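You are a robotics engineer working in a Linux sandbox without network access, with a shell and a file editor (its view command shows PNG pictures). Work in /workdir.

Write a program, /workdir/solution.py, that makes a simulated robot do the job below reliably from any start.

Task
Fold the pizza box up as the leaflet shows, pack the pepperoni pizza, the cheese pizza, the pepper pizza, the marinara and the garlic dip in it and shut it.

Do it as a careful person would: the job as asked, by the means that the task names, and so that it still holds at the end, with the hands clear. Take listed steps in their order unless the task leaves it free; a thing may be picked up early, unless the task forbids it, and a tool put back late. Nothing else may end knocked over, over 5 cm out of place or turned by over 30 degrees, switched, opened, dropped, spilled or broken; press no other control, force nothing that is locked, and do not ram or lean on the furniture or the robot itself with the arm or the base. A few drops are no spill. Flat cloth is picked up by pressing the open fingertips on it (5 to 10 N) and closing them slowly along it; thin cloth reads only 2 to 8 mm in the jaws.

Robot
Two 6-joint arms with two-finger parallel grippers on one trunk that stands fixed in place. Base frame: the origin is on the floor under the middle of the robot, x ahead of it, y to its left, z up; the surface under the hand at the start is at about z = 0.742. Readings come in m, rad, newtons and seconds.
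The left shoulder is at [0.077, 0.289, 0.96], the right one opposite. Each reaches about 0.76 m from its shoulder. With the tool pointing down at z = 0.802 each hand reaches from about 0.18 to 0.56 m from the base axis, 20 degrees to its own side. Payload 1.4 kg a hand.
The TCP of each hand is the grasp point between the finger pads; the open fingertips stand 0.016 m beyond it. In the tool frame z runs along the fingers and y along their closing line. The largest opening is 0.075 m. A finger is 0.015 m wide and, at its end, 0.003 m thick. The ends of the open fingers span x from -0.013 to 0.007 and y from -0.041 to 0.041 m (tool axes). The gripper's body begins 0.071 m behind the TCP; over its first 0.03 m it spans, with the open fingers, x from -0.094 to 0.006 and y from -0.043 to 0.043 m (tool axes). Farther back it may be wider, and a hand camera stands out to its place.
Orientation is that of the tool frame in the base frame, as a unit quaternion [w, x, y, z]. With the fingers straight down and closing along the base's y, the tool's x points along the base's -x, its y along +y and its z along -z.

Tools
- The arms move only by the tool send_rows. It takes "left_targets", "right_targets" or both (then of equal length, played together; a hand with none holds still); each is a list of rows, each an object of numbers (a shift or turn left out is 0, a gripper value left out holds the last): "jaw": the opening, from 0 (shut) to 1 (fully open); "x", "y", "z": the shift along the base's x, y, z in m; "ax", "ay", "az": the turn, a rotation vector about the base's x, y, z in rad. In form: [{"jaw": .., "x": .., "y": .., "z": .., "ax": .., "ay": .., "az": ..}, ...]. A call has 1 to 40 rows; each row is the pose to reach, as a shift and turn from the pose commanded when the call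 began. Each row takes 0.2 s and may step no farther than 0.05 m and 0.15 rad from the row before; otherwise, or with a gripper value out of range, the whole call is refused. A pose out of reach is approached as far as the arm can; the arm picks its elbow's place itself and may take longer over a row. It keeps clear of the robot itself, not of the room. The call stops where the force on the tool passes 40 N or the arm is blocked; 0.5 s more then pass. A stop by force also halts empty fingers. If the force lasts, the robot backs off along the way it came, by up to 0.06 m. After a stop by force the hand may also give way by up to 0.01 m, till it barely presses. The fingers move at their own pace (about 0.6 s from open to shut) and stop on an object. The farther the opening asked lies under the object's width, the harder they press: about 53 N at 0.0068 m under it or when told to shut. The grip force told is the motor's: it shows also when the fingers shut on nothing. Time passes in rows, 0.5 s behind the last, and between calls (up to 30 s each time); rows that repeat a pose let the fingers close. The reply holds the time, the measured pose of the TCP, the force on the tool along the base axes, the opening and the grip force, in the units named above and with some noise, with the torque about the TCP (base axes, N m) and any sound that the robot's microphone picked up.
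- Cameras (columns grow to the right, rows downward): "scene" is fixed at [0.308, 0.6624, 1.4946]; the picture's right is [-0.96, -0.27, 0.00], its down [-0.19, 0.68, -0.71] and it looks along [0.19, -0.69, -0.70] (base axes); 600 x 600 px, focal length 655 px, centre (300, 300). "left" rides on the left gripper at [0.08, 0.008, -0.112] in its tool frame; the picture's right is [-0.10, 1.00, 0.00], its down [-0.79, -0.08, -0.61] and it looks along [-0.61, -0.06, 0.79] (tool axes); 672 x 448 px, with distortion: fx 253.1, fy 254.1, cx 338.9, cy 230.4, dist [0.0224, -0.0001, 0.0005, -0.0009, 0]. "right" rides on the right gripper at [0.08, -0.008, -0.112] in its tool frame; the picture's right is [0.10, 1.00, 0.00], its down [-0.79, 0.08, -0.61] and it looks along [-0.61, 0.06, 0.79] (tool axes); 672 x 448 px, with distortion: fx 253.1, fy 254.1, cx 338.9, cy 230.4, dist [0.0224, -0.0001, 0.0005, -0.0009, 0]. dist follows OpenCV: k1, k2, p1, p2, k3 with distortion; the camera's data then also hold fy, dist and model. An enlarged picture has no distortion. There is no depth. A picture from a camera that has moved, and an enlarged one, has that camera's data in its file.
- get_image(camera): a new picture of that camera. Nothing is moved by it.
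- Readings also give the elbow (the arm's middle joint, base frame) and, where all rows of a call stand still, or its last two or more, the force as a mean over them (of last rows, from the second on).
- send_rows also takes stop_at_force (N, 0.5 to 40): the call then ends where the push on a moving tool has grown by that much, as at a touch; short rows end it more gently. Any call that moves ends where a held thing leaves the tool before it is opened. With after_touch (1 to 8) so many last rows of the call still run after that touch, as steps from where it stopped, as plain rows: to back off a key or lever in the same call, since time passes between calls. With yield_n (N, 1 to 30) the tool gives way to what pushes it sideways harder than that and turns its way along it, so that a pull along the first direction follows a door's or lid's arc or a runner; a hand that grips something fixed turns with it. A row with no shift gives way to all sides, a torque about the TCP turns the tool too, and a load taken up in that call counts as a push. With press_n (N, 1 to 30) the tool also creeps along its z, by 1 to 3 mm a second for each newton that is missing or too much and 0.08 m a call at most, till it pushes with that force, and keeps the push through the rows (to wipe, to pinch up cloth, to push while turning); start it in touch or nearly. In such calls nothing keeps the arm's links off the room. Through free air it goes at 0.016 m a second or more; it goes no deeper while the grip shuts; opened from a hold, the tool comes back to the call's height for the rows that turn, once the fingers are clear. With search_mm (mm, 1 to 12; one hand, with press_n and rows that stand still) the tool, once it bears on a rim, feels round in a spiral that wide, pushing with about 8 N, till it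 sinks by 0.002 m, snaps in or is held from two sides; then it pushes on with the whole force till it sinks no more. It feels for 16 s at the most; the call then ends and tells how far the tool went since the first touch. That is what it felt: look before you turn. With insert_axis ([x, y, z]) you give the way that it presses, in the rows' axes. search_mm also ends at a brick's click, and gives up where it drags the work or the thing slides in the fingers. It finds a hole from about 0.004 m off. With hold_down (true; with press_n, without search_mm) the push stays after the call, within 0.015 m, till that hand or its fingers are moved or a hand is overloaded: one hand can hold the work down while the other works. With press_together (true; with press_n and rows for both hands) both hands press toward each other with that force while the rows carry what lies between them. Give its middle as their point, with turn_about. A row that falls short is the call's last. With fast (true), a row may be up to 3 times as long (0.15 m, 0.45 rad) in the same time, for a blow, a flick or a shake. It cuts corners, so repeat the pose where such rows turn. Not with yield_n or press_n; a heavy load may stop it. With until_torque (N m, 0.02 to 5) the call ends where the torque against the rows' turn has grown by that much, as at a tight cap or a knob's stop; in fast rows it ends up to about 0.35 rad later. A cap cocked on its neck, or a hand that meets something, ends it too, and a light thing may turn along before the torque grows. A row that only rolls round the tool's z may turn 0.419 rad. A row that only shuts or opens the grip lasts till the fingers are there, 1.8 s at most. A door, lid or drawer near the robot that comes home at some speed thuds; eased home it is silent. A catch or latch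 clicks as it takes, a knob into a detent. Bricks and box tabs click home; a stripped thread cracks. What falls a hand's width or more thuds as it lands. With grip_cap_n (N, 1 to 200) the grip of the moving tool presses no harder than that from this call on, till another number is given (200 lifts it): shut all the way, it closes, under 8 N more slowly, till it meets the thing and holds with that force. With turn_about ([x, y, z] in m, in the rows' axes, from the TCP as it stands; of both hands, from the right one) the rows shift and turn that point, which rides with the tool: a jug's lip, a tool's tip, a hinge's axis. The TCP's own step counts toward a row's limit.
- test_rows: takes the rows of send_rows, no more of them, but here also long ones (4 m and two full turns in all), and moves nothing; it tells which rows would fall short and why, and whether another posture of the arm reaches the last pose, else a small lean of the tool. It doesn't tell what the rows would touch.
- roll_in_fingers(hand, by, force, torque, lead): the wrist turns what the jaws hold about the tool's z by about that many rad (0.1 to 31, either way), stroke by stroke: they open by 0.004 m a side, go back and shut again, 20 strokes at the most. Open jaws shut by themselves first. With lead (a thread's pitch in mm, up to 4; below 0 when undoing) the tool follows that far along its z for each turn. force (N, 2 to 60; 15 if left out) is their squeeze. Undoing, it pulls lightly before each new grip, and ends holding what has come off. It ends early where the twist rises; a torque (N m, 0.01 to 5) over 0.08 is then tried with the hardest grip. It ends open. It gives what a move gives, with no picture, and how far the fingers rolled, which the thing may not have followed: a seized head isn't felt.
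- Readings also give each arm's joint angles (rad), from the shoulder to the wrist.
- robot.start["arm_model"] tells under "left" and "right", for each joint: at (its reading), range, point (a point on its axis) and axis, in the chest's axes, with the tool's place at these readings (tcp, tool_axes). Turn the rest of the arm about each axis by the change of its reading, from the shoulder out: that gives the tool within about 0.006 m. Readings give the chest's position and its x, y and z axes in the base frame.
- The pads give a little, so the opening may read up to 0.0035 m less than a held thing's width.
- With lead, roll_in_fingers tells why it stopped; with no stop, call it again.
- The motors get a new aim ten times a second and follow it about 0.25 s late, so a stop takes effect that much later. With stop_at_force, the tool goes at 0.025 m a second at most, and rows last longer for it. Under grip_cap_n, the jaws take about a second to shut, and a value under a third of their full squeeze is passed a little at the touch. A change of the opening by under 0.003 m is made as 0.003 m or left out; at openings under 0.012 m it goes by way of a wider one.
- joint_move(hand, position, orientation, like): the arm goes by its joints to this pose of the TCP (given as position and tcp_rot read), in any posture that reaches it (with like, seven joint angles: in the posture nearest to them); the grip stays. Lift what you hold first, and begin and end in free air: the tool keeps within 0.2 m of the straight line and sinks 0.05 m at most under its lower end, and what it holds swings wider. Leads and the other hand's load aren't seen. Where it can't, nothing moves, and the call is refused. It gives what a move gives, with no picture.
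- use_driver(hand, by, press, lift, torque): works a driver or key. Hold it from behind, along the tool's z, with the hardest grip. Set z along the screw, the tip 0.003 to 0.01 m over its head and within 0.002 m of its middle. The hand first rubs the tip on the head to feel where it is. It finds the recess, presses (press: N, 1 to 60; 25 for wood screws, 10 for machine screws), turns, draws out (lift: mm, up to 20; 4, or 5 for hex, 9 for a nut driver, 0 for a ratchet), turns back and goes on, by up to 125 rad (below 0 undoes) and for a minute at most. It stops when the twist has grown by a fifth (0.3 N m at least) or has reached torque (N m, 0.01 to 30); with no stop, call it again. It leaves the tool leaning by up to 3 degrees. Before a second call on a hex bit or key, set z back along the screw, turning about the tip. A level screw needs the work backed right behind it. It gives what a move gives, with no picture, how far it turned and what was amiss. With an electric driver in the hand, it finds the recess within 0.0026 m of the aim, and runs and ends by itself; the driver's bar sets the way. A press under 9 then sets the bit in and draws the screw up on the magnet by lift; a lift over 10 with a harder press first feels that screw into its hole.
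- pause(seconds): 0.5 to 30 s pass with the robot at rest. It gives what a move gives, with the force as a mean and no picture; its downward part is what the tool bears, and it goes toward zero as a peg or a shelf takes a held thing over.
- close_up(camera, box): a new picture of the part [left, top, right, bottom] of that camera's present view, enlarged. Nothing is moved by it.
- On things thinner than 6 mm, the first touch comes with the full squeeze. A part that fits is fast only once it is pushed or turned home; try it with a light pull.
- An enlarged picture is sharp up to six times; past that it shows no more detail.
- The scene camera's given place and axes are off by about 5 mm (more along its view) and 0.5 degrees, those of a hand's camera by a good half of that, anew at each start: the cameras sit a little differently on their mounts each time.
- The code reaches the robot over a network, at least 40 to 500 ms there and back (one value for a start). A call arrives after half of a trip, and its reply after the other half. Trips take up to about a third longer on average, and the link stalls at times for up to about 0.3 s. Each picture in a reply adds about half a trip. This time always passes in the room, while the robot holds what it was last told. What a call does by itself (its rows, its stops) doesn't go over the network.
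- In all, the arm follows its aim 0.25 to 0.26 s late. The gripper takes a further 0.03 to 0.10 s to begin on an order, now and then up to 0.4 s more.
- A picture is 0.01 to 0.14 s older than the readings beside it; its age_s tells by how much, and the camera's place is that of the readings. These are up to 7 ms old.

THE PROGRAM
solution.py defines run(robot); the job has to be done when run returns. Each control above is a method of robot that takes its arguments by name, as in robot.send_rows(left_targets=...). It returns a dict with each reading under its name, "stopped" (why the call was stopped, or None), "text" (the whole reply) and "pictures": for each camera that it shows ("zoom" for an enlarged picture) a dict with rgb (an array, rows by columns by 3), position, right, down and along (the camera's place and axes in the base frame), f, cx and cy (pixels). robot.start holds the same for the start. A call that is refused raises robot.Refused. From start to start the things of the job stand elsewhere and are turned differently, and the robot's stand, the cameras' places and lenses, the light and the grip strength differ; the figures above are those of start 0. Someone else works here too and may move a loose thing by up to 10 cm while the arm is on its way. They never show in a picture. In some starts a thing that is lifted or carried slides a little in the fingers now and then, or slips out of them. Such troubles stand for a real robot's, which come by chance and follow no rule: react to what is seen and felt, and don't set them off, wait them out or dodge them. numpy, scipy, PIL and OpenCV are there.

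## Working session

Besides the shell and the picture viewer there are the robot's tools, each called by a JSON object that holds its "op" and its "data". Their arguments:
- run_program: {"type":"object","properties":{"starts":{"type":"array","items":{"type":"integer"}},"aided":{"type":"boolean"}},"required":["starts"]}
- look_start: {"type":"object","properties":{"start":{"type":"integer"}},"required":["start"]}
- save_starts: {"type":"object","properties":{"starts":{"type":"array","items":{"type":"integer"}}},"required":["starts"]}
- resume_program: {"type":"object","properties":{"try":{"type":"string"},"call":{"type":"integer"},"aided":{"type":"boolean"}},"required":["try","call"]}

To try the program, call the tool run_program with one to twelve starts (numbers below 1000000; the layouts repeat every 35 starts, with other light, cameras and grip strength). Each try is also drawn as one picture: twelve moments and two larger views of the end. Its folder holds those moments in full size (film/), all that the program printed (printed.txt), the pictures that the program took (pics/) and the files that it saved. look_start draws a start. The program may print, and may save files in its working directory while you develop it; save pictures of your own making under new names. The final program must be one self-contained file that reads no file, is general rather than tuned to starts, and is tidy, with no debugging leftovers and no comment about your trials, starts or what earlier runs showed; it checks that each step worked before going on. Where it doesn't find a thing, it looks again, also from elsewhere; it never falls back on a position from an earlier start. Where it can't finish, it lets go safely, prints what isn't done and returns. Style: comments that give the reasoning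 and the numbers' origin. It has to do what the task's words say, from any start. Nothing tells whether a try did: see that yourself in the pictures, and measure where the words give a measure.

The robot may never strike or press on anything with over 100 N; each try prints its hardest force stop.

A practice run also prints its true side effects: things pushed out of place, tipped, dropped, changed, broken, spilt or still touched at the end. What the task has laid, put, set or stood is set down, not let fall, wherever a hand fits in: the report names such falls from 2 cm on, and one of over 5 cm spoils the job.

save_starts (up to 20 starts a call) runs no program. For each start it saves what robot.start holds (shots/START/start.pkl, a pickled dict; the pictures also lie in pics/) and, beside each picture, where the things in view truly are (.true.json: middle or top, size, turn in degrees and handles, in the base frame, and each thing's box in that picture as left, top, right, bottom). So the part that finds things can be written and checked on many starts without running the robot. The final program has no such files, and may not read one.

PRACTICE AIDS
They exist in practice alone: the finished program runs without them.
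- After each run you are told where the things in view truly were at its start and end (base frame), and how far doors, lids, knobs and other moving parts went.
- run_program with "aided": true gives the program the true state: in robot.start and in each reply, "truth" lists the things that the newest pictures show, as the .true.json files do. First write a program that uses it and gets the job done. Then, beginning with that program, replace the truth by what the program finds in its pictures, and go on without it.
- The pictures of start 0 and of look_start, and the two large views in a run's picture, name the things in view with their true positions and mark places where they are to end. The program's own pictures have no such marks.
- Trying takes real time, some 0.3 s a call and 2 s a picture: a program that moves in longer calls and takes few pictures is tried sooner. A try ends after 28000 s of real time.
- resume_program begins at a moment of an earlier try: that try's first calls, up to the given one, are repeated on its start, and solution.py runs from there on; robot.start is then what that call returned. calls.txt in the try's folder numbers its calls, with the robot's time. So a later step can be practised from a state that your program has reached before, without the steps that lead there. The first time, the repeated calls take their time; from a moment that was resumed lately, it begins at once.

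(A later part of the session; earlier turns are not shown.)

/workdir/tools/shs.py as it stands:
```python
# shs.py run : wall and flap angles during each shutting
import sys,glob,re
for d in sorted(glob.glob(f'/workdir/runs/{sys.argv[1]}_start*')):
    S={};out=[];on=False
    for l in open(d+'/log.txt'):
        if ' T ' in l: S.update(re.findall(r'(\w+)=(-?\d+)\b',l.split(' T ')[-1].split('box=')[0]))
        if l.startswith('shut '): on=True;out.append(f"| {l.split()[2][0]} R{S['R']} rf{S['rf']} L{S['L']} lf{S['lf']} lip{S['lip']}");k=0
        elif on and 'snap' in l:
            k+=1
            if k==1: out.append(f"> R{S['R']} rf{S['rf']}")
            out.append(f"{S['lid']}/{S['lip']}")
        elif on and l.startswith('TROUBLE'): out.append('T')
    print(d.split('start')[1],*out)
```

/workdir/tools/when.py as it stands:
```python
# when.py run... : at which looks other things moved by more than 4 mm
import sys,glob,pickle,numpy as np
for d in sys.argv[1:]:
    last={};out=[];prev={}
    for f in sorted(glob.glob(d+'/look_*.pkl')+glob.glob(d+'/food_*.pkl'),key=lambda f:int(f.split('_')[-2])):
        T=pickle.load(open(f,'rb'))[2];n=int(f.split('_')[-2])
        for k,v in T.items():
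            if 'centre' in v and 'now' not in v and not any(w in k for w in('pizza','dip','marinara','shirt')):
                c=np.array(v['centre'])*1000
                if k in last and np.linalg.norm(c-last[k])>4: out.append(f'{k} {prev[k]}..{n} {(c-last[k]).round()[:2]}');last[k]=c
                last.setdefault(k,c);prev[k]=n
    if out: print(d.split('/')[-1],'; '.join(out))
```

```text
truly, at the start (base frame, m): pizza box middle [0.324, -0.105, 0.736], turned -93.0 degrees; pepperoni pizza middle [0.617, 0.126, 0.752], turned -89.0 degrees; pizza box inside top [0.326, -0.106, 0.738], turned -93.0 degrees; cheese pizza middle [0.543, 0.126, 0.752], turned -87.0 degrees; pepper pizza middle [0.469, 0.126, 0.752], turned -90.0 degrees; marinara middle [0.396, 0.165, 0.753], turned -90.0 degrees; garlic dip middle [0.397, 0.085, 0.753], turned -90.0 degrees; pizza box front wall middle [0.223, -0.1, 0.736], turned to -0.0 degrees (shut 90.0, open 0.0); pizza box wall top middle [0.195, -0.099, 0.736], turned to -0.0 degrees (shut 90.0, open 0.0); pizza box left front ear middle [0.227, 0.015, 0.736], turned to -0.0 degrees (shut 90.0, open 0.0); pizza box inner wall middle [0.168, -0.098, 0.736], turned to -0.0 degrees (shut 90.0, open 0.0); pizza box left side middle [0.33, 0.011, 0.736], turned to 0.0 degrees (shut 90.0, open 0.0); pizza box right front ear middle [0.216, -0.216, 0.736], turned to -0.0 degrees (shut 90.0, open 0.0); pizza box right side middle [0.318, -0.222, 0.736], turned to 0.0 degrees (shut 90.0, open 0.0); pizza box back wall middle [0.425, -0.11, 0.736], turned to -0.0 degrees (shut 90.0, open 0.0); pizza box left back ear middle [0.43, 0.005, 0.736], turned to 0.0 degrees (shut 90.0, open 0.0)
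truly, at the end (base frame, m): pizza box middle [0.288, -0.119, 0.736], turned -71.0 degrees; pepperoni pizza middle [0.298, -0.064, 0.747], turned 19.0 degrees; pizza box inside top [0.289, -0.118, 0.738], turned -71.0 degrees; cheese pizza middle [0.32, -0.115, 0.747], turned 19.0 degrees; pepper pizza middle [0.334, -0.165, 0.747], turned 19.0 degrees; marinara middle [0.266, -0.171, 0.748], turned 20.0 degrees; garlic dip middle [0.238, -0.093, 0.748], turned 18.0 degrees; pizza box lid flap middle [0.43, -0.07, 0.92], turned to 63.2 degrees (shut 90.0, open 0.0); folded orange t-shirt middle [0.379, -0.398, 0.766], turned -89.0 degrees; pizza box left lid wing middle [0.374, 0.002, 0.848], turned to 92.0 degrees (shut 90.0, open 0.0); pizza box lid middle [0.417, -0.075, 0.839], turned to 21.0 degrees (shut 90.0, open 0.0); folded orange t-shirt middle [0.377, -0.406, 0.745], turned -91.0 degrees; pizza box right lid wing middle [0.431, -0.165, 0.848], turned to 80.0 degrees (shut 90.0, open 0.0); pizza box wall top middle [0.218, -0.143, 0.786], turned to 86.3 degrees (shut 90.0, open 0.0); pizza box right side middle [0.317, -0.205, 0.761], turned to 91.5 degrees (shut 90.0, open 0.0); pizza box left back ear middle [0.336, -0.034, 0.761], turned to 90.1 degrees (shut 90.0, open 0.0)
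truly, parts that move: pizza box front wall turns from 90 (shut) to 0 (open) degrees: -0 at the start, -0 to 90.7 on the way, 89.4 at the end; pizza box wall top turns from 90 (shut) to 0 (open) degrees: -0 at the start, -0.3 to 88.7 on the way, 86.3 at the end; pizza box left front ear turns from 90 (shut) to 0 (open) degrees: -0 at the start, -48.6 to 137.1 on the way, 89.6 at the end; pizza box inner wall turns from 90 (shut) to 0 (open) degrees: -0 at the start, -0 to 154.9 on the way, 92.9 at the end; pizza box left side turns from 90 (shut) to 0 (open) degrees: 0 at the start, 0 to 153.3 on the way, 89.1 at the end; pizza box right front ear turns from 90 (shut) to 0 (open) degrees: -0 at the start, -37.7 to 140.1 on the way, 89.6 at the end; pizza box right side turns from 90 (shut) to 0 (open) degrees: 0 at the start, 0 to 150.5 on the way, 91.5 at the end; pizza box back wall turns from 90 (shut) to 0 (open) degrees: -0 at the start, -7 to 87 on the way, 47 at the end
Trouble when trying to shut the lid: the lid is stuck
Trouble when trying to shut the lid: the lid is stuck
Trouble when trying to shut the lid: the lid is stuck
Trouble when trying to shut the lid: the lid is stuck
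Trouble when trying to shut the lid: the lid is stuck

start 52: the program ran to its end; ended at 3294 s after 989 calls; force stops 0; side effects: none; picture: runs/083_start52/film.png
truly, at the start (base frame, m): pizza box middle [0.345, -0.076, 0.736], turned -86.0 degrees; pepperoni pizza middle [0.644, 0.162, 0.752], turned -89.0 degrees; pizza box inside top [0.347, -0.076, 0.738], turned -86.0 degrees; cheese pizza middle [0.57, 0.162, 0.752], turned -87.0 degrees; pepper pizza middle [0.496, 0.161, 0.752], turned -90.0 degrees; marinara middle [0.423, 0.2, 0.753], turned -89.0 degrees; garlic dip middle [0.424, 0.12, 0.753], turned -89.0 degrees; pizza box front wall middle [0.244, -0.084, 0.736], turned to -0.0 degrees (shut 90.0, open 0.0); pizza box wall top middle [0.216, -0.086, 0.736], turned to -0.0 degrees (shut 90.0, open 0.0); pizza box inner wall middle [0.189, -0.088, 0.736], turned to -0.0 degrees (shut 90.0, open 0.0); pizza box left front ear middle [0.235, 0.032, 0.736], turned to -0.0 degrees (shut 90.0, open 0.0); pizza box left side middle [0.337, 0.04, 0.736], turned to 0.0 degrees (shut 90.0, open 0.0); pizza box right front ear middle [0.252, -0.199, 0.736], turned to -0.0 degrees (shut 90.0, open 0.0); pizza box right side middle [0.354, -0.192, 0.736], turned to 0.0 degrees (shut 90.0, open 0.0); pizza box back wall middle [0.446, -0.069, 0.736], turned to -0.0 degrees (shut 90.0, open 0.0); pizza box left back ear middle [0.437, 0.047, 0.736], turned to 0.0 degrees (shut 90.0, open 0.0)
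truly, at the end (base frame, m): pizza box middle [0.341, -0.071, 0.736], turned -75.0 degrees; pepper pizza middle [0.375, -0.118, 0.747], turned 17.0 degrees; marinara middle [0.308, -0.122, 0.748], turned 13.0 degrees; garlic dip middle [0.294, -0.043, 0.748], turned 14.0 degrees; folded orange t-shirt middle [0.41, -0.363, 0.766], turned -88.0 degrees; orange t-shirt middle [0.429, 0.405, 0.761], its own corners (two of the hem, then the upper outer ends) [[0.453, 0.35, 0.74], [0.406, 0.376, 0.736], [0.463, 0.415, 0.736], [0.284, 0.402, 0.742]], the middle of its top edge [0.391, 0.445, 0.736], 20% lying open; folded orange t-shirt middle [0.408, -0.371, 0.745], turned -91.0 degrees; pizza box right lid wing middle [0.366, -0.154, 0.774], turned to 88.8 degrees (shut 90.0, open 0.0); pizza box right side middle [0.364, -0.159, 0.761], turned to 89.6 degrees (shut 90.0, open 0.0); pizza box right front ear middle [0.286, -0.15, 0.761], turned to 89.6 degrees (shut 90.0, open 0.0); pizza box wall top middle [0.27, -0.09, 0.786], turned to 84.9 degrees (shut 90.0, open 0.0); pizza box lid flap middle [0.278, -0.087, 0.78], turned to 90.7 degrees (shut 90.0, open 0.0); pizza box lid middle [0.348, -0.069, 0.792], turned to 87.3 degrees (shut 90.0, open 0.0); pizza box inner wall middle [0.273, -0.089, 0.762], turned to 94.2 degrees (shut 90.0, open 0.0); pizza box front wall middle [0.267, -0.091, 0.761], turned to 89.4 degrees (shut 90.0, open 0.0); wooden serving board middle [0.529, 0.161, 0.739], turned -89.0 degrees
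truly, parts that move: pizza box front wall turns from 90 (shut) to 0 (open) degrees: -0 at the start, -6.8 to 90.7 on the way, 89.4 at the end; pizza box wall top turns from 90 (shut) to 0 (open) degrees: -0 at the start, -0.4 to 87.3 on the way, 84.9 at the end; pizza box inner wall turns from 90 (shut) to 0 (open) degrees: -0 at the start, -0 to 154.9 on the way, 94.2 at the end; pizza box left front ear turns from 90 (shut) to 0 (open) degrees: -0 at the start, -48.2 to 137.6 on the way, 89.6 at the end; pizza box left side turns from 90 (shut) to 0 (open) degrees: 0 at the start, 0 to 153.2 on the way, 90.3 at the end; pizza box right front ear turns from 90 (shut) to 0 (open) degrees: -0 at the start, -43.2 to 139.4 on the way, 89.6 at the end; pizza box right side turns from 90 (shut) to 0 (open) degrees: 0 at the start, 0 to 151.8 on the way, 89.6 at the end; pizza box back wall turns from 90 (shut) to 0 (open) degrees: -0 at the start, -1.3 to 90.5 on the way, 86.9 at the end

start 53: the program ran to its end; ended at 3055 s after 844 calls; force stops 0; side effects: none; picture: runs/083_start53/film.png
truly, at the start (base frame, m): pizza box middle [0.407, -0.207, 0.74], turned -93.0 degrees; pepperoni pizza middle [0.594, 0.042, 0.756], turned -90.0 degrees; pizza box inside top [0.408, -0.207, 0.741], turned -93.0 degrees; cheese pizza middle [0.52, 0.042, 0.756], turned -88.0 degrees; pepper pizza middle [0.446, 0.043, 0.756], turned -91.0 degrees; marinara middle [0.374, 0.083, 0.757], turned -90.0 degrees; garlic dip middle [0.374, 0.003, 0.757], turned -90.0 degrees; pizza box front wall middle [0.306, -0.202, 0.74], turned to -0.0 degrees (shut 90.0, open 0.0); pizza box wall top middle [0.278, -0.2, 0.74], turned to -0.0 degrees (shut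 90.0, open 0.0); pizza box right side middle [0.4, -0.323, 0.74], turned to 0.0 degrees (shut 90.0, open 0.0); pizza box left side middle [0.413, -0.091, 0.74], turned to 0.0 degrees (shut 90.0, open 0.0); pizza box inner wall middle [0.25, -0.199, 0.74], turned to 0.0 degrees (shut 90.0, open 0.0); pizza box back wall middle [0.508, -0.213, 0.74], turned to -0.0 degrees (shut 90.0, open 0.0); pizza box right front ear middle [0.298, -0.317, 0.74], turned to -0.0 degrees (shut 90.0, open 0.0); pizza box left front ear middle [0.311, -0.086, 0.74], turned to -0.0 degrees (shut 90.0, open 0.0); pizza box right back ear middle [0.501, -0.329, 0.74], turned to 0.0 degrees (shut 90.0, open 0.0)
truly, at the end (base frame, m): pizza box middle [0.35, -0.203, 0.74], turned -69.0 degrees; pepperoni pizza middle [0.356, -0.141, 0.751], turned -159.0 degrees; pizza box inside top [0.351, -0.202, 0.741], turned -69.0 degrees; pepper pizza middle [0.395, -0.241, 0.751], turned -159.0 degrees; marinara middle [0.33, -0.256, 0.752], turned -20.0 degrees; garlic dip middle [0.3, -0.177, 0.752], turned -21.0 degrees; pizza box right front ear middle [0.304, -0.288, 0.765], turned to 89.6 degrees (shut 90.0, open 0.0); folded orange t-shirt middle [0.349, -0.481, 0.769], turned -90.0 degrees; pizza box right side middle [0.383, -0.288, 0.764], turned to 89.4 degrees (shut 90.0, open 0.0); pizza box right lid wing middle [0.386, -0.283, 0.768], turned to 89.1 degrees (shut 90.0, open 0.0); orange t-shirt middle [0.384, 0.288, 0.765], its own corners (two of the hem, then the upper outer ends) [[0.406, 0.233, 0.744], [0.36, 0.259, 0.74], [0.417, 0.297, 0.739], [0.238, 0.288, 0.745]], the middle of its top edge [0.346, 0.328, 0.74], 20% lying open; pizza box wall top middle [0.281, -0.23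, 0.789], turned to 86.9 degrees (shut 90.0, open 0.0); folded orange t-shirt middle [0.349, -0.489, 0.748], turned -92.0 degrees; pizza box front wall middle [0.278, -0.231, 0.764], turned to 89.4 degrees (shut 90.0, open 0.0); pizza box inner wall middle [0.285, -0.228, 0.765], turned to 92.3 degrees (shut 90.0, open 0.0); pizza box lid flap middle [0.289, -0.227, 0.765], turned to 85.9 degrees (shut 90.0, open 0.0)
truly, parts that move: pizza box front wall turns from 90 (shut) to 0 (open) degrees: -0 at the start, -4.1 to 90.7 on the way, 89.4 at the end; pizza box wall top turns from 90 (shut) to 0 (open) degrees: -0 at the start, -0.3 to 88.9 on the way, 86.9 at the end; pizza box right side turns from 90 (shut) to 0 (open) degrees: 0 at the start, 0 to 148.2 on the way, 89.4 at the end; pizza box left side turns from 90 (shut) to 0 (open) degrees: 0 at the start, 0 to 152.4 on the way, 89.4 at the end; pizza box inner wall turns from 90 (shut) to 0 (open) degrees: 0 at the start, 0 to 154.9 on the way, 92.3 at the end; pizza box back wall turns from 90 (shut) to 0 (open) degrees: -0 at the start, -1.3 to 90.5 on the way, 87.5 at the end; pizza box right front ear turns from 90 (shut) to 0 (open) degrees: -0 at the start, -27.8 to 139.9 on the way, 89.6 at the end; pizza box left front ear turns from 90 (shut) to 0 (open) degrees: -0 at the start, -45.4 to 137.2 on the way, 89.6 at the end

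start 54: the program ran to its end; ended at 2524 s after 777 calls; force stops 0; side effects: none; picture: runs/083_start54/film.png
truly, at the start (base frame, m): pizza box middle [0.456, -0.032, 0.738], turned -84.0 degrees; pepperoni pizza middle [0.563, 0.23, 0.754], turned -88.0 degrees; pizza box inside top [0.457, -0.032, 0.74], turned -84.0 degrees; cheese pizza middle [0.489, 0.229, 0.754], turned -86.0 degrees; pepper pizza middle [0.415, 0.227, 0.754], turned -89.0 degrees; marinara middle [0.342, 0.266, 0.755], turned -89.0 degrees; garlic dip middle [0.344, 0.186, 0.755], turned -89.0 degrees; pizza box inner wall middle [0.3, -0.048, 0.738], turned to 0.0 degrees (shut 90.0, open 0.0); pizza box wall top middle [0.327, -0.045, 0.738], turned to -0.0 degrees (shut 90.0, open 0.0); pizza box front wall middle [0.355, -0.043, 0.738], turned to -0.0 degrees (shut 90.0, open 0.0); pizza box left front ear middle [0.342, 0.073, 0.738], turned to -0.0 degrees (shut 90.0, open 0.0); wooden serving board middle [0.448, 0.228, 0.741], turned -89.0 degrees; pizza box right front ear middle [0.366, -0.158, 0.738], turned to -0.0 degrees (shut 90.0, open 0.0); orange t-shirt middle [0.384, 0.475, 0.763], its own corners (two of the hem, then the upper outer ends) [[0.408, 0.42, 0.742], [0.361, 0.445, 0.738], [0.417, 0.485, 0.738], [0.238, 0.469, 0.744]], the middle of its top edge [0.345, 0.513, 0.738], 20% lying open; pizza box left side middle [0.444, 0.083, 0.738], turned to 0.0 degrees (shut 90.0, open 0.0); pizza box right side middle [0.468, -0.148, 0.738], turned to 0.0 degrees (shut 90.0, open 0.0)
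truly, at the end (base frame, m): pizza box middle [0.354, -0.039, 0.738], turned -87.0 degrees; pizza box inside top [0.356, -0.039, 0.74], turned -87.0 degrees; pepper pizza middle [0.386, -0.095, 0.749], turned 3.0 degrees; marinara middle [0.32, -0.082, 0.75], turned 4.0 degrees; garlic dip middle [0.315, -0.001, 0.75], turned 3.0 degrees; folded orange t-shirt middle [0.378, -0.294, 0.768], turned -87.0 degrees; folded orange t-shirt middle [0.376, -0.302, 0.747], turned -90.0 degrees; orange t-shirt middle [0.384, 0.475, 0.763], its own corners (two of the hem, then the upper outer ends) [[0.408, 0.42, 0.742], [0.361, 0.445, 0.738], [0.417, 0.485, 0.738], [0.238, 0.469, 0.744]], the middle of its top edge [0.345, 0.513, 0.738], 20% lying open; wooden serving board middle [0.448, 0.228, 0.741], turned -89.0 degrees; pizza box right side middle [0.36, -0.13, 0.763], turned to 89.4 degrees (shut 90.0, open 0.0); pizza box right lid wing middle [0.364, -0.126, 0.767], turned to 88.9 degrees (shut 90.0, open 0.0); yo-yo middle [0.594, 0.366, 0.753], turned -88.0 degrees; pizza box right front ear middle [0.285, -0.105, 0.763], turned to 89.6 degrees (shut 90.0, open 0.0); crayons middle [0.581, 0.471, 0.747], turned -82.0 degrees; prize tray middle [0.597, -0.279, 0.752], turned -88.0 degrees; pizza box wall top middle [0.281, -0.043, 0.788], turned to 84.4 degrees (shut 90.0, open 0.0)
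truly, parts that move: pizza box inner wall turns from 90 (shut) to 0 (open) degrees: 0 at the start, 0 to 155 on the way, 94.7 at the end; pizza box wall top turns from 90 (shut) to 0 (open) degrees: -0 at the start, -0 to 86.4 on the way, 84.4 at the end; pizza box front wall turns from 90 (shut) to 0 (open) degrees: -0 at the start, -0.1 to 90.7 on the way, 89.4 at the end; pizza box left front ear turns from 90 (shut) to 0 (open) degrees: -0 at the start, -42 to 137.5 on the way, 89.6 at the end; pizza box right front ear turns from 90 (shut) to 0 (open) degrees: -0 at the start, -24.9 to 140 on the way, 89.6 at the end; pizza box left side turns from 90 (shut) to 0 (open) degrees: 0 at the start, 0 to 151.5 on the way, 89.4 at the end; pizza box right side turns from 90 (shut) to 0 (open) degrees: 0 at the start, 0 to 146.7 on the way, 89.4 at the end; pizza box back wall turns from 90 (shut) to 0 (open) degrees: -0 at the start, -6.5 to 90.5 on the way, 87.5 at the end
```

```bash
cd /workdir; tools/sm 083; python3 tools/shs.py 083 | cut -c1-200; python3 tools/when.py runs/083_start*
```

```text
35: | 91 | 88 | 84 | 56 84 | 75 92 | 45 88 | 1 | 84 88 | 89 | 65 | 42 | 7 T | -inf T -inf 10 | 5 | 3 | 5 | 179 
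36: | 92 | 90 | 82 | 56 85 | 75 92 | 45 87 | 1 | 89 | 89 | 65 | 41 | 5 | 8 | 7 | 5 | 5 | 179 
39: | 91 | 89 | 82 | 68 84 | 63 87 | 54 88 | 1 | 87 | 89 | 67 T | 21 T 21 T 22 43 | 9 | 4 | 5 | 4 | 6 | 180 
42: | 91 | 86 | 46 84 | 46 85 | 85 91 | 44 87 | 1 | 87 | 87 | 68 | 42 | 3 | 5 | 6 | 7 | 4 | 179 
44: | 91 | 85 | 36 85 | 46 85 | 85 92 | 86 | 1 | 90 | 87 | 70 | 42 | 7 | 10 | 9 | 6 | 5 | 180 
47: | 92 | 87 | 46 85 | 38 85 | 85 92 | 76 91 | 1 | 89 | 90 T | -0 68 | 41 | 7 | 5 | 5 | 6 | 5 | 179 
48: | 92 | 86 | 46 85 | 47 85 | 85 92 | 86 | 1 | 88 | 88 | 68 | 41 | 5 | 9 | 8 | 7 | 6 | 179 
50: | 90 | 88 | 83 | 68 84 | 63 87 | 54 88 | 1 | 86 | 90 | 67 | 43 | 6 T | -inf 13 | 7 | 6 | 6 | 180 
51: | 91 | 89 | 81 | 46 85 | 75 91 | 91 | 1 | 90 | 88 | 66 | 42 | 7 | 4 | 8 | 7 | 6 T | 69 T 68 T 69 T 68 T 68 
52: | 91 | 90 | 83 | 55 84 | 75 91 | 91 | 0 1 | 89 | 90 | 69 | 41 | 7 | 5 | 8 | 7 | 6 | 102 175 
53: | 90 | 88 | 82 | 56 85 | 75 92 | 55 88 | 1 | 83 88 | 89 | 68 | 42 | 7 | 3 | 6 | 6 | 6 | 180 
54: | 90 | 88 | 83 | 46 85 | 75 91 | 91 | 1 | 88 | 89 | 69 | 42 | 9 | 9 | 9 | 6 | 5 | 179 
35 | l R89 rf90 L89 lf90 lip63 > R89 rf90 44/63 59/63 79/102 92/87 93/87
36 | l R89 rf90 L89 lf91 lip63 > R89 rf90 44/63 58/63 78/103 83/88 93/87
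39 | l R89 rf90 L90 lf88 lip63 > R90 rf90 44/63 60/63 81/99 84/85 84/85
42 | l R89 rf88 L89 lf88 lip62 > R89 rf88 44/62 61/62 80/103 81/87 93/86
44 | l R89 rf88 L89 lf92 lip64 > R90 rf88 44/64 59/64 80/99 83/86 94/86
47 | l R89 rf90 L89 lf91 lip64 > R90 rf90 44/64 59/64 81/96 80/86 80/86
48 | l R89 rf88 L89 lf90 lip63 > R89 rf88 44/63 60/63 81/95 86/87 86/86
50 | l R90 rf90 L89 lf88 lip64 > R90 rf90 44/64 60/64 80/101 84/85 84/85
51 | l R90 rf88 L89 lf92 lip63 > R92 rf88 40/63 41/63 41/63 41/60 T | l R92 rf80 L89 lf92 lip61 > R92 rf80 40/61 41/62 41/62 41/62 T | l R90 rf80 L89 lf92 lip63 > R91 rf80 41/63 41/63 41/63 41/63 T | 
52 | l R89 rf90 L90 lf92 lip60 > R89 rf90 43/60 59/60 74/99 84/50 76/53 | l R89 rf90 L90 lf92 lip55 > R90 rf90 58/55 60/55 69/55 82/96 87/91 87/91
53 | l R89 rf90 L89 lf90 lip65 > R89 rf90 45/65 59/65 80/97 82/86 82/86
54 | l R89 rf89 L89 lf90 lip65 > R89 rf89 43/65 59/65 81/96 84/87 84/86
083_start36 prize tray 531..820 [-25.  30.]
```

```bash
cd /workdir && cat tools/lg && W=170 tools/lg 083_start35 12 13 | head -120
```

```text
#!/bin/bash
# lg dir from to : the log between two marks, without the routine lines
awk -v a="MARK $2 " -v b="MARK $3 " 'index($0,b){exit} f{print} index($0,a){f=1}' /workdir/runs/$1/log.txt | grep -v "^out of" | grep -v "${V:-XXX}" | sed -e 's/  */ /g' -e 's/\[ /[/g' | cut -c1-${W:-170}
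 food 670l cheese1.11 peppero1.09
chose right 1.2 slide_path (left (35 50 -15 0 23 0) (371 -182 741)) None
 look 673_right q=0.79/0.79lip E top=82(88) inner=97(91) 
#677 work [0. 0. 0.] r tip [90.1 92.6 26.9] err [-1.1 0.7 -0.4] rot [0.2 0.2 0.1] F [-1.5 -0.6 -1.1] gap 2.1/52.7 T L=89 box=(372 -181 742 y-20 t0)
 look 680_right q=0.83 E top=82(88) dbox=[2.5 -1.1 -0.5 0.6] T box=(372 -181 741 y-20 t0)
chose left 2.7 pack_path (0 35 0) None
 food 684l cheese0.87 garlic1.11 peppero0.91d(-2 2 5)
#686 around l tip [69.8 244.1 14.8] err [0.2 -0.4 0.3] rot [0.1 -0. -0. ] F [-1.4 0.8 -0.1] gap 61.9/0.0 
 TEXT stopped in row 4 (left hand): the held thing left the tool; the commanded pose is now the measured one
#688 held l tip [69.2 245.3 14.1] err [-0.4 0.8 -0.4] rot [-0.1 0.4 0.3] F [2.8 0.2 0.4] gap 37.1/0.9 
 snap 689 
TROUBLE pack the cheese pizza the cheese pizza isn't in the left hand
JOB pack the cheese pizza #0 -> -inf
 food 696l cheese1.11d(4 1 -2) peppero1.09d(1 1 4)
chose left 2.8 rake_path (90 22 -90 77) None
 food 699l cheese0.95d(1 -2 -8) peppero1.10
 food 704l cheese0.99 garlic1.12 marinar1.12 peppero1.07
chose right 0.0 pack_path (180 15 0) None
 food 712r cheese0.87d(1 5 -5) garlic1.12 peppero1.07d(-0 -1 6)
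#717 around r tip [11.1 235. 20.6] err [3. 5.9 14.6] rot [1.7 -0.9 -0.5] F [0.3 0.9 -0.1] gap 61.6/0.0 
#718 held r tip [10. 231.9 14.2] err [1.9 2.8 8.3] rot [0.6 -0.5 -0.2] F [-0.4 -1.5 0.3] gap 36.7/1.5 
 snap 719 
TROUBLE pack the cheese pizza the cheese pizza isn't in the right hand
 look 725_right q=0.86 E top=82(88) 
JOB pack the cheese pizza #1 -> -inf
 food 728l garlic1.00 marinar0.94 peppero1.07d(-1 0 4)
 food 730l garlic1.12d(2 0 4) marinar1.12
 look 732_left q=0.00/0.00 LOST 
 food 732l garlic1.12d(4 0 4) marinar1.12
 food 733s garlic1.12d(0 7 6) marinar1.12d(0 5 4)
 look 735_left q=0.93 E top=82(88) 
 food 735l marinar1.12 pepper1.11d(-3 4 6)
 look 737_left q=0.87/0.87back,lid 
 food 737l garlic1.12d(2 1 4) marinar1.12
 look 739_left q=0.00/0.00 LOST 
 food 739l peppero1.12d(3 3 4)
 food 740s garlic1.12d(0 7 7) marinar1.12
 look 743_right q=0.86 E top=82(88) inner=97(91) 
 food 743r marinar0.94 pepper1.12
 look 745_right q=0.89 E top=82(88) inner=97(91) 
 food 745r peppero1.11d(2 -0 4)
 look 747_right q=0.79 
 food 747r peppero1.02d(0 -1 5)
 food 748s pepper1.09d(-1 4 6) peppero1.09d(1 4 4)
 look 751_left q=0.74/0.73 LOST 
 food 751l garlic1.12
 food 753l marinar1.12
 look 755_left q=0.00/0.00 LOST 
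 food 755l
 food 756s marinar1.12
 look 759_right q=0.89 E top=82(88) inner=97(91) 
 food 759r cheese0.96@(10 12 2)y181d(-5 -0 -0) garlic1.12 marinar1.12d(4 4 -2) pepper0.88d(2 0 4)
chose right 0.0 pack_path (0 15 0) None
 food 762r cheese0.88d(1 -1 -7) pepper1.00d(1 0 5) peppero0.93d(-0 -2 5)
#764 around r tip [9. 11. 3.1] err [0. -0.5 4.1] rot [-0.1 -0.3 -0.1] F [-1.8 -0.7 4.9] gap 51.1/0.1 
#765 held r tip [10.4 11.4 3.2] err [1.4 -0.1 4.3] rot [-0. -0.5 0. ] F [-1.1 0.1 2.9] gap 36.7/1.5 T box=(372 -180 741 y-20 t0)
 snap 766 
 look 768_right q=0.91 E top=82(88) inner=97(91) 
#772 down r tip [31.8 -3.7 5.9] err [3. 3.3 2.5] rot [0.5 -0.5 0. ] F [-0.5 0.4 0.4] gap 36.7/1.5 
 look 776_right q=0.92 E top=82(88) inner=97(91) 
 food 776r cheese0.99@(33 -4 2)y180d(-8 1 -2) garlic1.12d(2 -5 3) marinar1.12 pepper1.12@(27 -55 2)y181
JOB pack the cheese pizza #2 -> 10
```

```bash
cd /workdir && cat src/13_pack.py
```

```text
# ---------------------------------------------------------------------------------------------
# Packing. The pizzas lie side by side against the back ears and the dips in front of them, which
# leaves a few millimetres along the walls for the lid's flaps.
# ---------------------------------------------------------------------------------------------

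# Soft food dents from 7 N on. A pizza gives a millimetre for each newton, so the jaws are set by
# position; the cap on their force serves for the dips, which hardly give.
GENTLE = 4.5
CARRIED = 66.0     # the foot of a thing clears the walls at this height
# The way of each thing's foot into its place. It comes down where there is room and is then
# moved up to its neighbour, so that the arm's errors of 2 or 3 mm don't add up.
WAYS_IN = {"pepper pizza": [(14, -42, 6), (31, -54, 4)],
           "cheese pizza": [(14, 5, 6), (31, -7, 4)],
           "pepperoni pizza": [(14, 51, 6), (31, 49, 4)],
           "marinara": [(-33, -40, 28), (-46, -40, 26), (-46, -40, 6), (-35, -40, 4)],
           "garlic dip": [(-33, 40, 28), (-46, 40, 26), (-46, 40, 6), (-35, 40, 4)]}


def food_hold(slant):
    """The tool's pose on a thing: the middle of the pads' lowest part over its middle, the tips 3 mm above its foot."""
    tool = pose((0, 0, 0), ry(-slant) @ DOWN) @ pose((4, 0, -6))
    return pose((0, 0, 3 - apply(tool, FINGER_POINTS)[:, 2].min())) @ tool


def breadth(name):
    return np.ptp(FOOD[name].corners[:, 1])


def put_path(belief, name, hold):
    """From over the box into a thing's place, and away."""
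    way = WAYS_IN[name]
    steps = [Step(belief.box @ pose(point) @ hold, breadth(name) - GENTLE)
             for point in [(*way[0][:2], CARRIED), *way, (*way[-1][:2], -1)]]
    free = Step(steps[-1].tool, breadth(name) + 5)
    return steps[:1], steps[1:], [free, raised(free, CARRIED)]


def pack_path(cell, name, twist, slant, askew):
    """Take a thing into the box. Where the hand comes askew, the jaws turn it.

    In the box the fingers are meant to nudge the neighbours, so those steps are rated with narrower jaws.
    """
    hold = food_hold(slant)
    held = Step(cell.food[name] @ pose((0, 0, 0), rz(twist + askew)) @ hold, breadth(name) - GENTLE)
    around = Step(held.tool, breadth(name) + (8 if name in cell.packed else 20 + abs(askew) / 3))
    over, down, leave = put_path(cell.belief, name, hold)
    lifted = raised(held, over[0].tool[2, 3] - held.tool[2, 3])
    carry = [blend(lifted, over[0], share)._replace(load=apply(inverse(hold), FOOD[name].corners)) for share in np.linspace(0, 1, 10)]
    return [raised(around, 60), raised(around, 26)], [around, held], carry, [step._replace(gap=20) for step in down + leave]


def pack_options(cell, name):
    turns = itertools.product((0, 180), (0, -12, 12)) if FOOD[name] is not DIP else itertools.product(range(0, 360, 20), [0])
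    return [(abs(askew) / 2 + abs(slant - 15) / 8, partial(pack_path, cell, name, twist, slant, askew))
            for (twist, askew), slant in itertools.product(turns, (-8, 0, 8, 15, 25, 35))]


def rake_path(cell, name, twist, lean, heading, distance):
    """The flat of the shut fingers comes down behind a thing and draws it along."""
    frame = cell.food[name] @ pose((0, 0, 0), rz(twist))
    behind, drawn = (fingers_at(frame, (breadth(name) / 2 + 16 - way, -3 * sin(heading), 6), ry(-lean) @ rz(heading))
                     for way in (0, distance))
    return [raised(behind, 60), raised(behind, 24)], [behind, drawn], [raised(blend(behind, drawn, 1 - 20 / distance), 8), raised(drawn, 60)]


def reach_for_food(cell, name, options):
    """Go to just over a thing and look, till it is seen to lie where the hand went."""
    for _ in range(5):
        place = cell.food[name]
        cost, hand, make, _ = cell.choose(options, (name, "base"))
        if make is None:
            raise Trouble(f"no arm can get at the {name}")
        note('chose',hand,f'{cost:.1f}',make.func.__name__,brief(make.args[2:]),None)    # DEV
        cell.park(OTHER[hand])
        cell.go(hand, make()[0][0])
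        cell.settle(hand, make()[0][1:])
        if name not in note_food(cell, cell.picture(hand), place[:3, 3]):
            cell.lift_off(hand)
            look_for(cell, name)
        elif np.abs(apply(cell.food[name], FOOD[name].corners) - apply(place, FOOD[name].corners)).max() < 10:
            return hand, make
        else:
            cell.lift_off(hand)
    raise Trouble(f"the {name} doesn't stay in its place")


def holds(cell, hand, name):
    return cell.belief.reading[hand + "_finger_force"] > 1 and abs(cell.belief.gap(hand) - breadth(name)) < 7


def check_held(cell, hand, name):
    if not holds(cell, hand, name):
        raise Trouble(f"the {name} isn't in the {hand} hand")


def aim_at_box(cell, hand, name, hold):
    """From over the box, see where it stands, and follow it if it has been moved."""
    belief = cell.belief
    for _ in range(4):
        check_held(cell, hand, name)
        view, before = cell.picture(hand), belief["box"][:2]
        belief.box_may_slide(3)
        seen = belief.see_box(view, 0.6) or find_box(belief, view) or find_box(belief, cell.picture("scene"))
        if seen and np.linalg.norm(belief["box"][:2] - before) < 8:
            return
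        cell.move(hand, [raised(put_path(belief, name, hold)[0][0], 0 if seen else 50)])
    raise Trouble("the box isn't to be found")


def draw_nearer(cell, name, farthest):
    """Bring a thing within this distance of an arm's foot. A leaning finger reaches 120 mm farther than the jaws."""
    distance = min(np.linalg.norm((cell.food[name][:3, 3] - arm.chain.points[0])[:2]) for arm in cell.arms.values())
    if distance > farthest:
        twists = (90, -90) if FOOD[name] is not DIP else range(0, 360, 30)
        options = [(lean / 8, partial(rake_path, cell, name, twist, lean, heading, distance - farthest + 50))
                   for twist, lean, heading in itertools.product(twists, (22, 30, 38, 45), (90, -90))]
        hand, make = reach_for_food(cell, name, options)
        near, draw, leave = make()
        cell.settle(hand, near[1:])
        cell.move(hand, draw + leave, speed=40)
        cell.put_food(name, pose(draw[1].tool[:3, 3] - draw[0].tool[:3, 3]) @ cell.food[name])
        look_for(cell, name)


def pack(cell, name, attempt):
    belief, options = cell.belief, pack_options(cell, name)
    look_for(cell, name)
    draw_nearer(cell, name, 510 if attempt else 550)
    places = [in_lane(cell, x, yaw, left) for x in (370, 330, 410) for yaw, left in ((-20, 15), (0, 0), (-35, 25))]
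    make_room(cell, places, partial(cell.choose, options, (name, "base")), 200)
    hand, make = reach_for_food(cell, name, options)
    near, (around, held), carry, _ = make()
    twist, hold = make.args[2], food_hold(make.args[3])
    cell.settle(hand, near[1:])
    cell.move(hand, [around], speed=50, rest=1)
    show(cell,hand,'around')    # DEV
    cell.move(hand, [held], rest=8, grip_cap_n=GENTLE if FOOD[name] is DIP else 6)
    show(cell,hand,'held');snap(cell,cam=hand)    # DEV
    try:
        check_held(cell, hand, name)
        cell.move(hand, carry, speed=80, rest=1)
        aim_at_box(cell, hand, name, hold)
        over, down, leave = put_path(belief, name, hold)
        cell.settle(hand, over)
        check_held(cell, hand, name)
        cell.move(hand, down, speed=40, rest=2)
    except Trouble:
        now = cell.arms[hand].aimed()
        if holds(cell, hand, name):    # take it back
            cell.move(hand, [raised(now, carry[0].tool[2, 3] - now.tool[2, 3]), carry[0], held], speed=80, rest=1)
        cell.move(hand, [cell.arms[hand].aimed()._replace(gap=max(around.gap, belief.gap(hand) + 4))], rest=3)
        raise
    show(cell,hand,'down')    # DEV
    cell.move(hand, leave[:1], rest=4)
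    cell.move(hand, leave[1:], speed=50)
    cell.put_food(name, down[-1].tool @ inverse(hold) @ pose((0, 0, 0), rz(-twist)))
    belief.box_may_slide(4)
    look_for(cell, name)


def room_round(cell, name):
    """The least room between a thing and the walls, less what the lid's flaps take."""
    if name not in cell.packed:
        return -np.inf
    x, y, z = apply(cell.packed[name], FOOD[name].corners).T
    return min(x.min() + 64, HALF_X + 2 - x.max(), 83 - np.abs(y).max(), 32 - z.max())
```

```bash
cd /workdir && W=200 tools/lg 083_start50 12 13 | head -40; ls runs/083_start35 | grep -v "^look_\|^fit_\|^food_\|^mark_\|^snap_" ; sed -n 684,692p runs/083_start35/calls.txt | cut -c1-250; grep -h "held" runs/083_start*/log.txt | sed -e 's/  */ /g' | awk '{for(i=1;i<=NF;i++) if($i=="gap") print $(i+1)}' | sort | uniq -c | sort -k2 | tr '\n' ';'
```

```text
 food 627l cheese1.11d(9 -5 -0) peppero1.05d(7 -5 2)
chose left 5.3 pack_path (0 35 0) None
 food 630l cheese0.97d(9 -3 0) garlic1.08d(8 -4 -1)
#635 around l tip [75. 320.9 18.5] err [-0. -0.2 4.3] rot [-0.1 -0.2 -0. ] F [-0.2 0.7 1.5] gap 62.2/0.0 
 TEXT stopped in row 3 (left hand): the held thing left the tool; the commanded pose is now the measured one
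#637 held l tip [75.5 320.5 16.5] err [0.4 -0.6 2.3] rot [0. -0.3 -0.2] F [-2.3 -0.1 -0.2] gap 37.7/0.8 
 snap 638 
TROUBLE pack the cheese pizza the cheese pizza isn't in the left hand
 look 643_left q=0.94 E top=82(87) 
JOB pack the cheese pizza #0 -> -inf
 food 645l cheese1.10d(12 -3 -2) peppero1.06d(9 -2 1)
chose left 2.8 rake_path (90 22 -90 69) None
 food 650l cheese0.94d(9 -6 -8) peppero1.07d(8 -3 2)
 food 654l cheese0.99d(12 -2 -3) garlic1.12d(10 -1 2) marinar0.96d(10 -2 -1) peppero1.06d(9 -3 1)
chose left 4.2 pack_path (0 35 0) None
 food 657l cheese0.87d(10 -11 -7) garlic1.06d(9 -1 -1) marinar1.06d(9 -1 -2) peppero1.03d(5 0 2)
#660 around l tip [28. 283.5 9.4] err [1.1 -0.6 2. ] rot [0.1 -0.2 0. ] F [0.5 1.3 2.1] gap 63.2/0.6 
#661 held l tip [27.8 282.2 9.3] err [0.9 -1.8 1.9] rot [-0.2 -0.1 -0.1] F [-1.3 0.7 0.1] gap 36.0/2.2 
 snap 662 
 look 664_left q=0.86 E top=82(87) inner=97(92) 
#667 down l tip [32.5 -5.9 5.8] err [-0.2 1.1 0.7] rot [0.6 0.1 0.3] F [-1.4 1.2 0.9] gap 36.0/2.0 T rbe=86
 look 672_right q=0.96 E top=82(87) inner=97(92) T box=(363 -183 738 y-18 t0)
 food 672r cheese0.99@(18 -6 2)y0 garlic1.11d(7 -5 1) marinar1.12d(9 0 -2) pepper1.12@(29 -55 2)y181 peppero0.97d(7 -3 1)
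JOB pack the cheese pizza #1 -> 13
calls.txt
film
film.png
log.txt
pics
printed.txt
solution.py
684 2433.7 s get_image
685 2435.6 s send_rows
686 2437.0 s send_rows
687 2439.6 s send_rows
688 2441.8 s send_rows
689 2441.9 s get_image
690 2443.7 s send_rows
691 2445.9 s send_rows
692 2446.9 s send_rows
      1 36.0/2.2;      1 36.0/4.2;      1 36.0/4.7;      1 36.0/4.9;      1 36.1/6.6;      1 36.2/4.4;      1 36.3/4.6;      2 36.7/1.5;      1 36.7/2.9;      1 36.7/3.3;      2 36.7/3.9;      1 36.7/4.7;      1 36.7/5.3;      1 37.0/3.8;      1 37.0/4.5;      1 37.1/0.9;      1 37.1/3.0;      1 37.2/4.5;      1 37.3/3.9;      1 37.6/3.2;      1 37.6/3.3;      1 37.7/0.8;      1 37.7/2.5;      1 37.7/2.6;      1 37.7/2.7;      1 37.7/3.0;      1 37.8/2.0;      2 37.8/2.1;      1 37.8/2.4;      1 37.8/2.7;      1 37.8/2.8;      1 37.8/3.4;      2 38.0/3.1;      1 38.1/2.3;      1 38.1/2.9;      1 43.5/6.3;      1 43.7/5.8;      1 43.8/6.4;      2 43.9/5.8;      1 43.9/6.3;      1 43.9/6.6;      1 44.0/5.4;      1 44.0/6.8;      1 44.1/4.3;      1 44.1/5.6;      1 44.1/5.8;      1 44.1/6.2;      1 44.1/6.3;      1 44.1/6.8;      1 44.1/6.9;      1 44.1/7.1;      1 44.2/7.1;      1 44.2/7.2;      1 44.2/7.7;      1 44.2/9.3;      1 44.3/6.8;      1 44.4/2.7;      1 44.4/3.4;
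```

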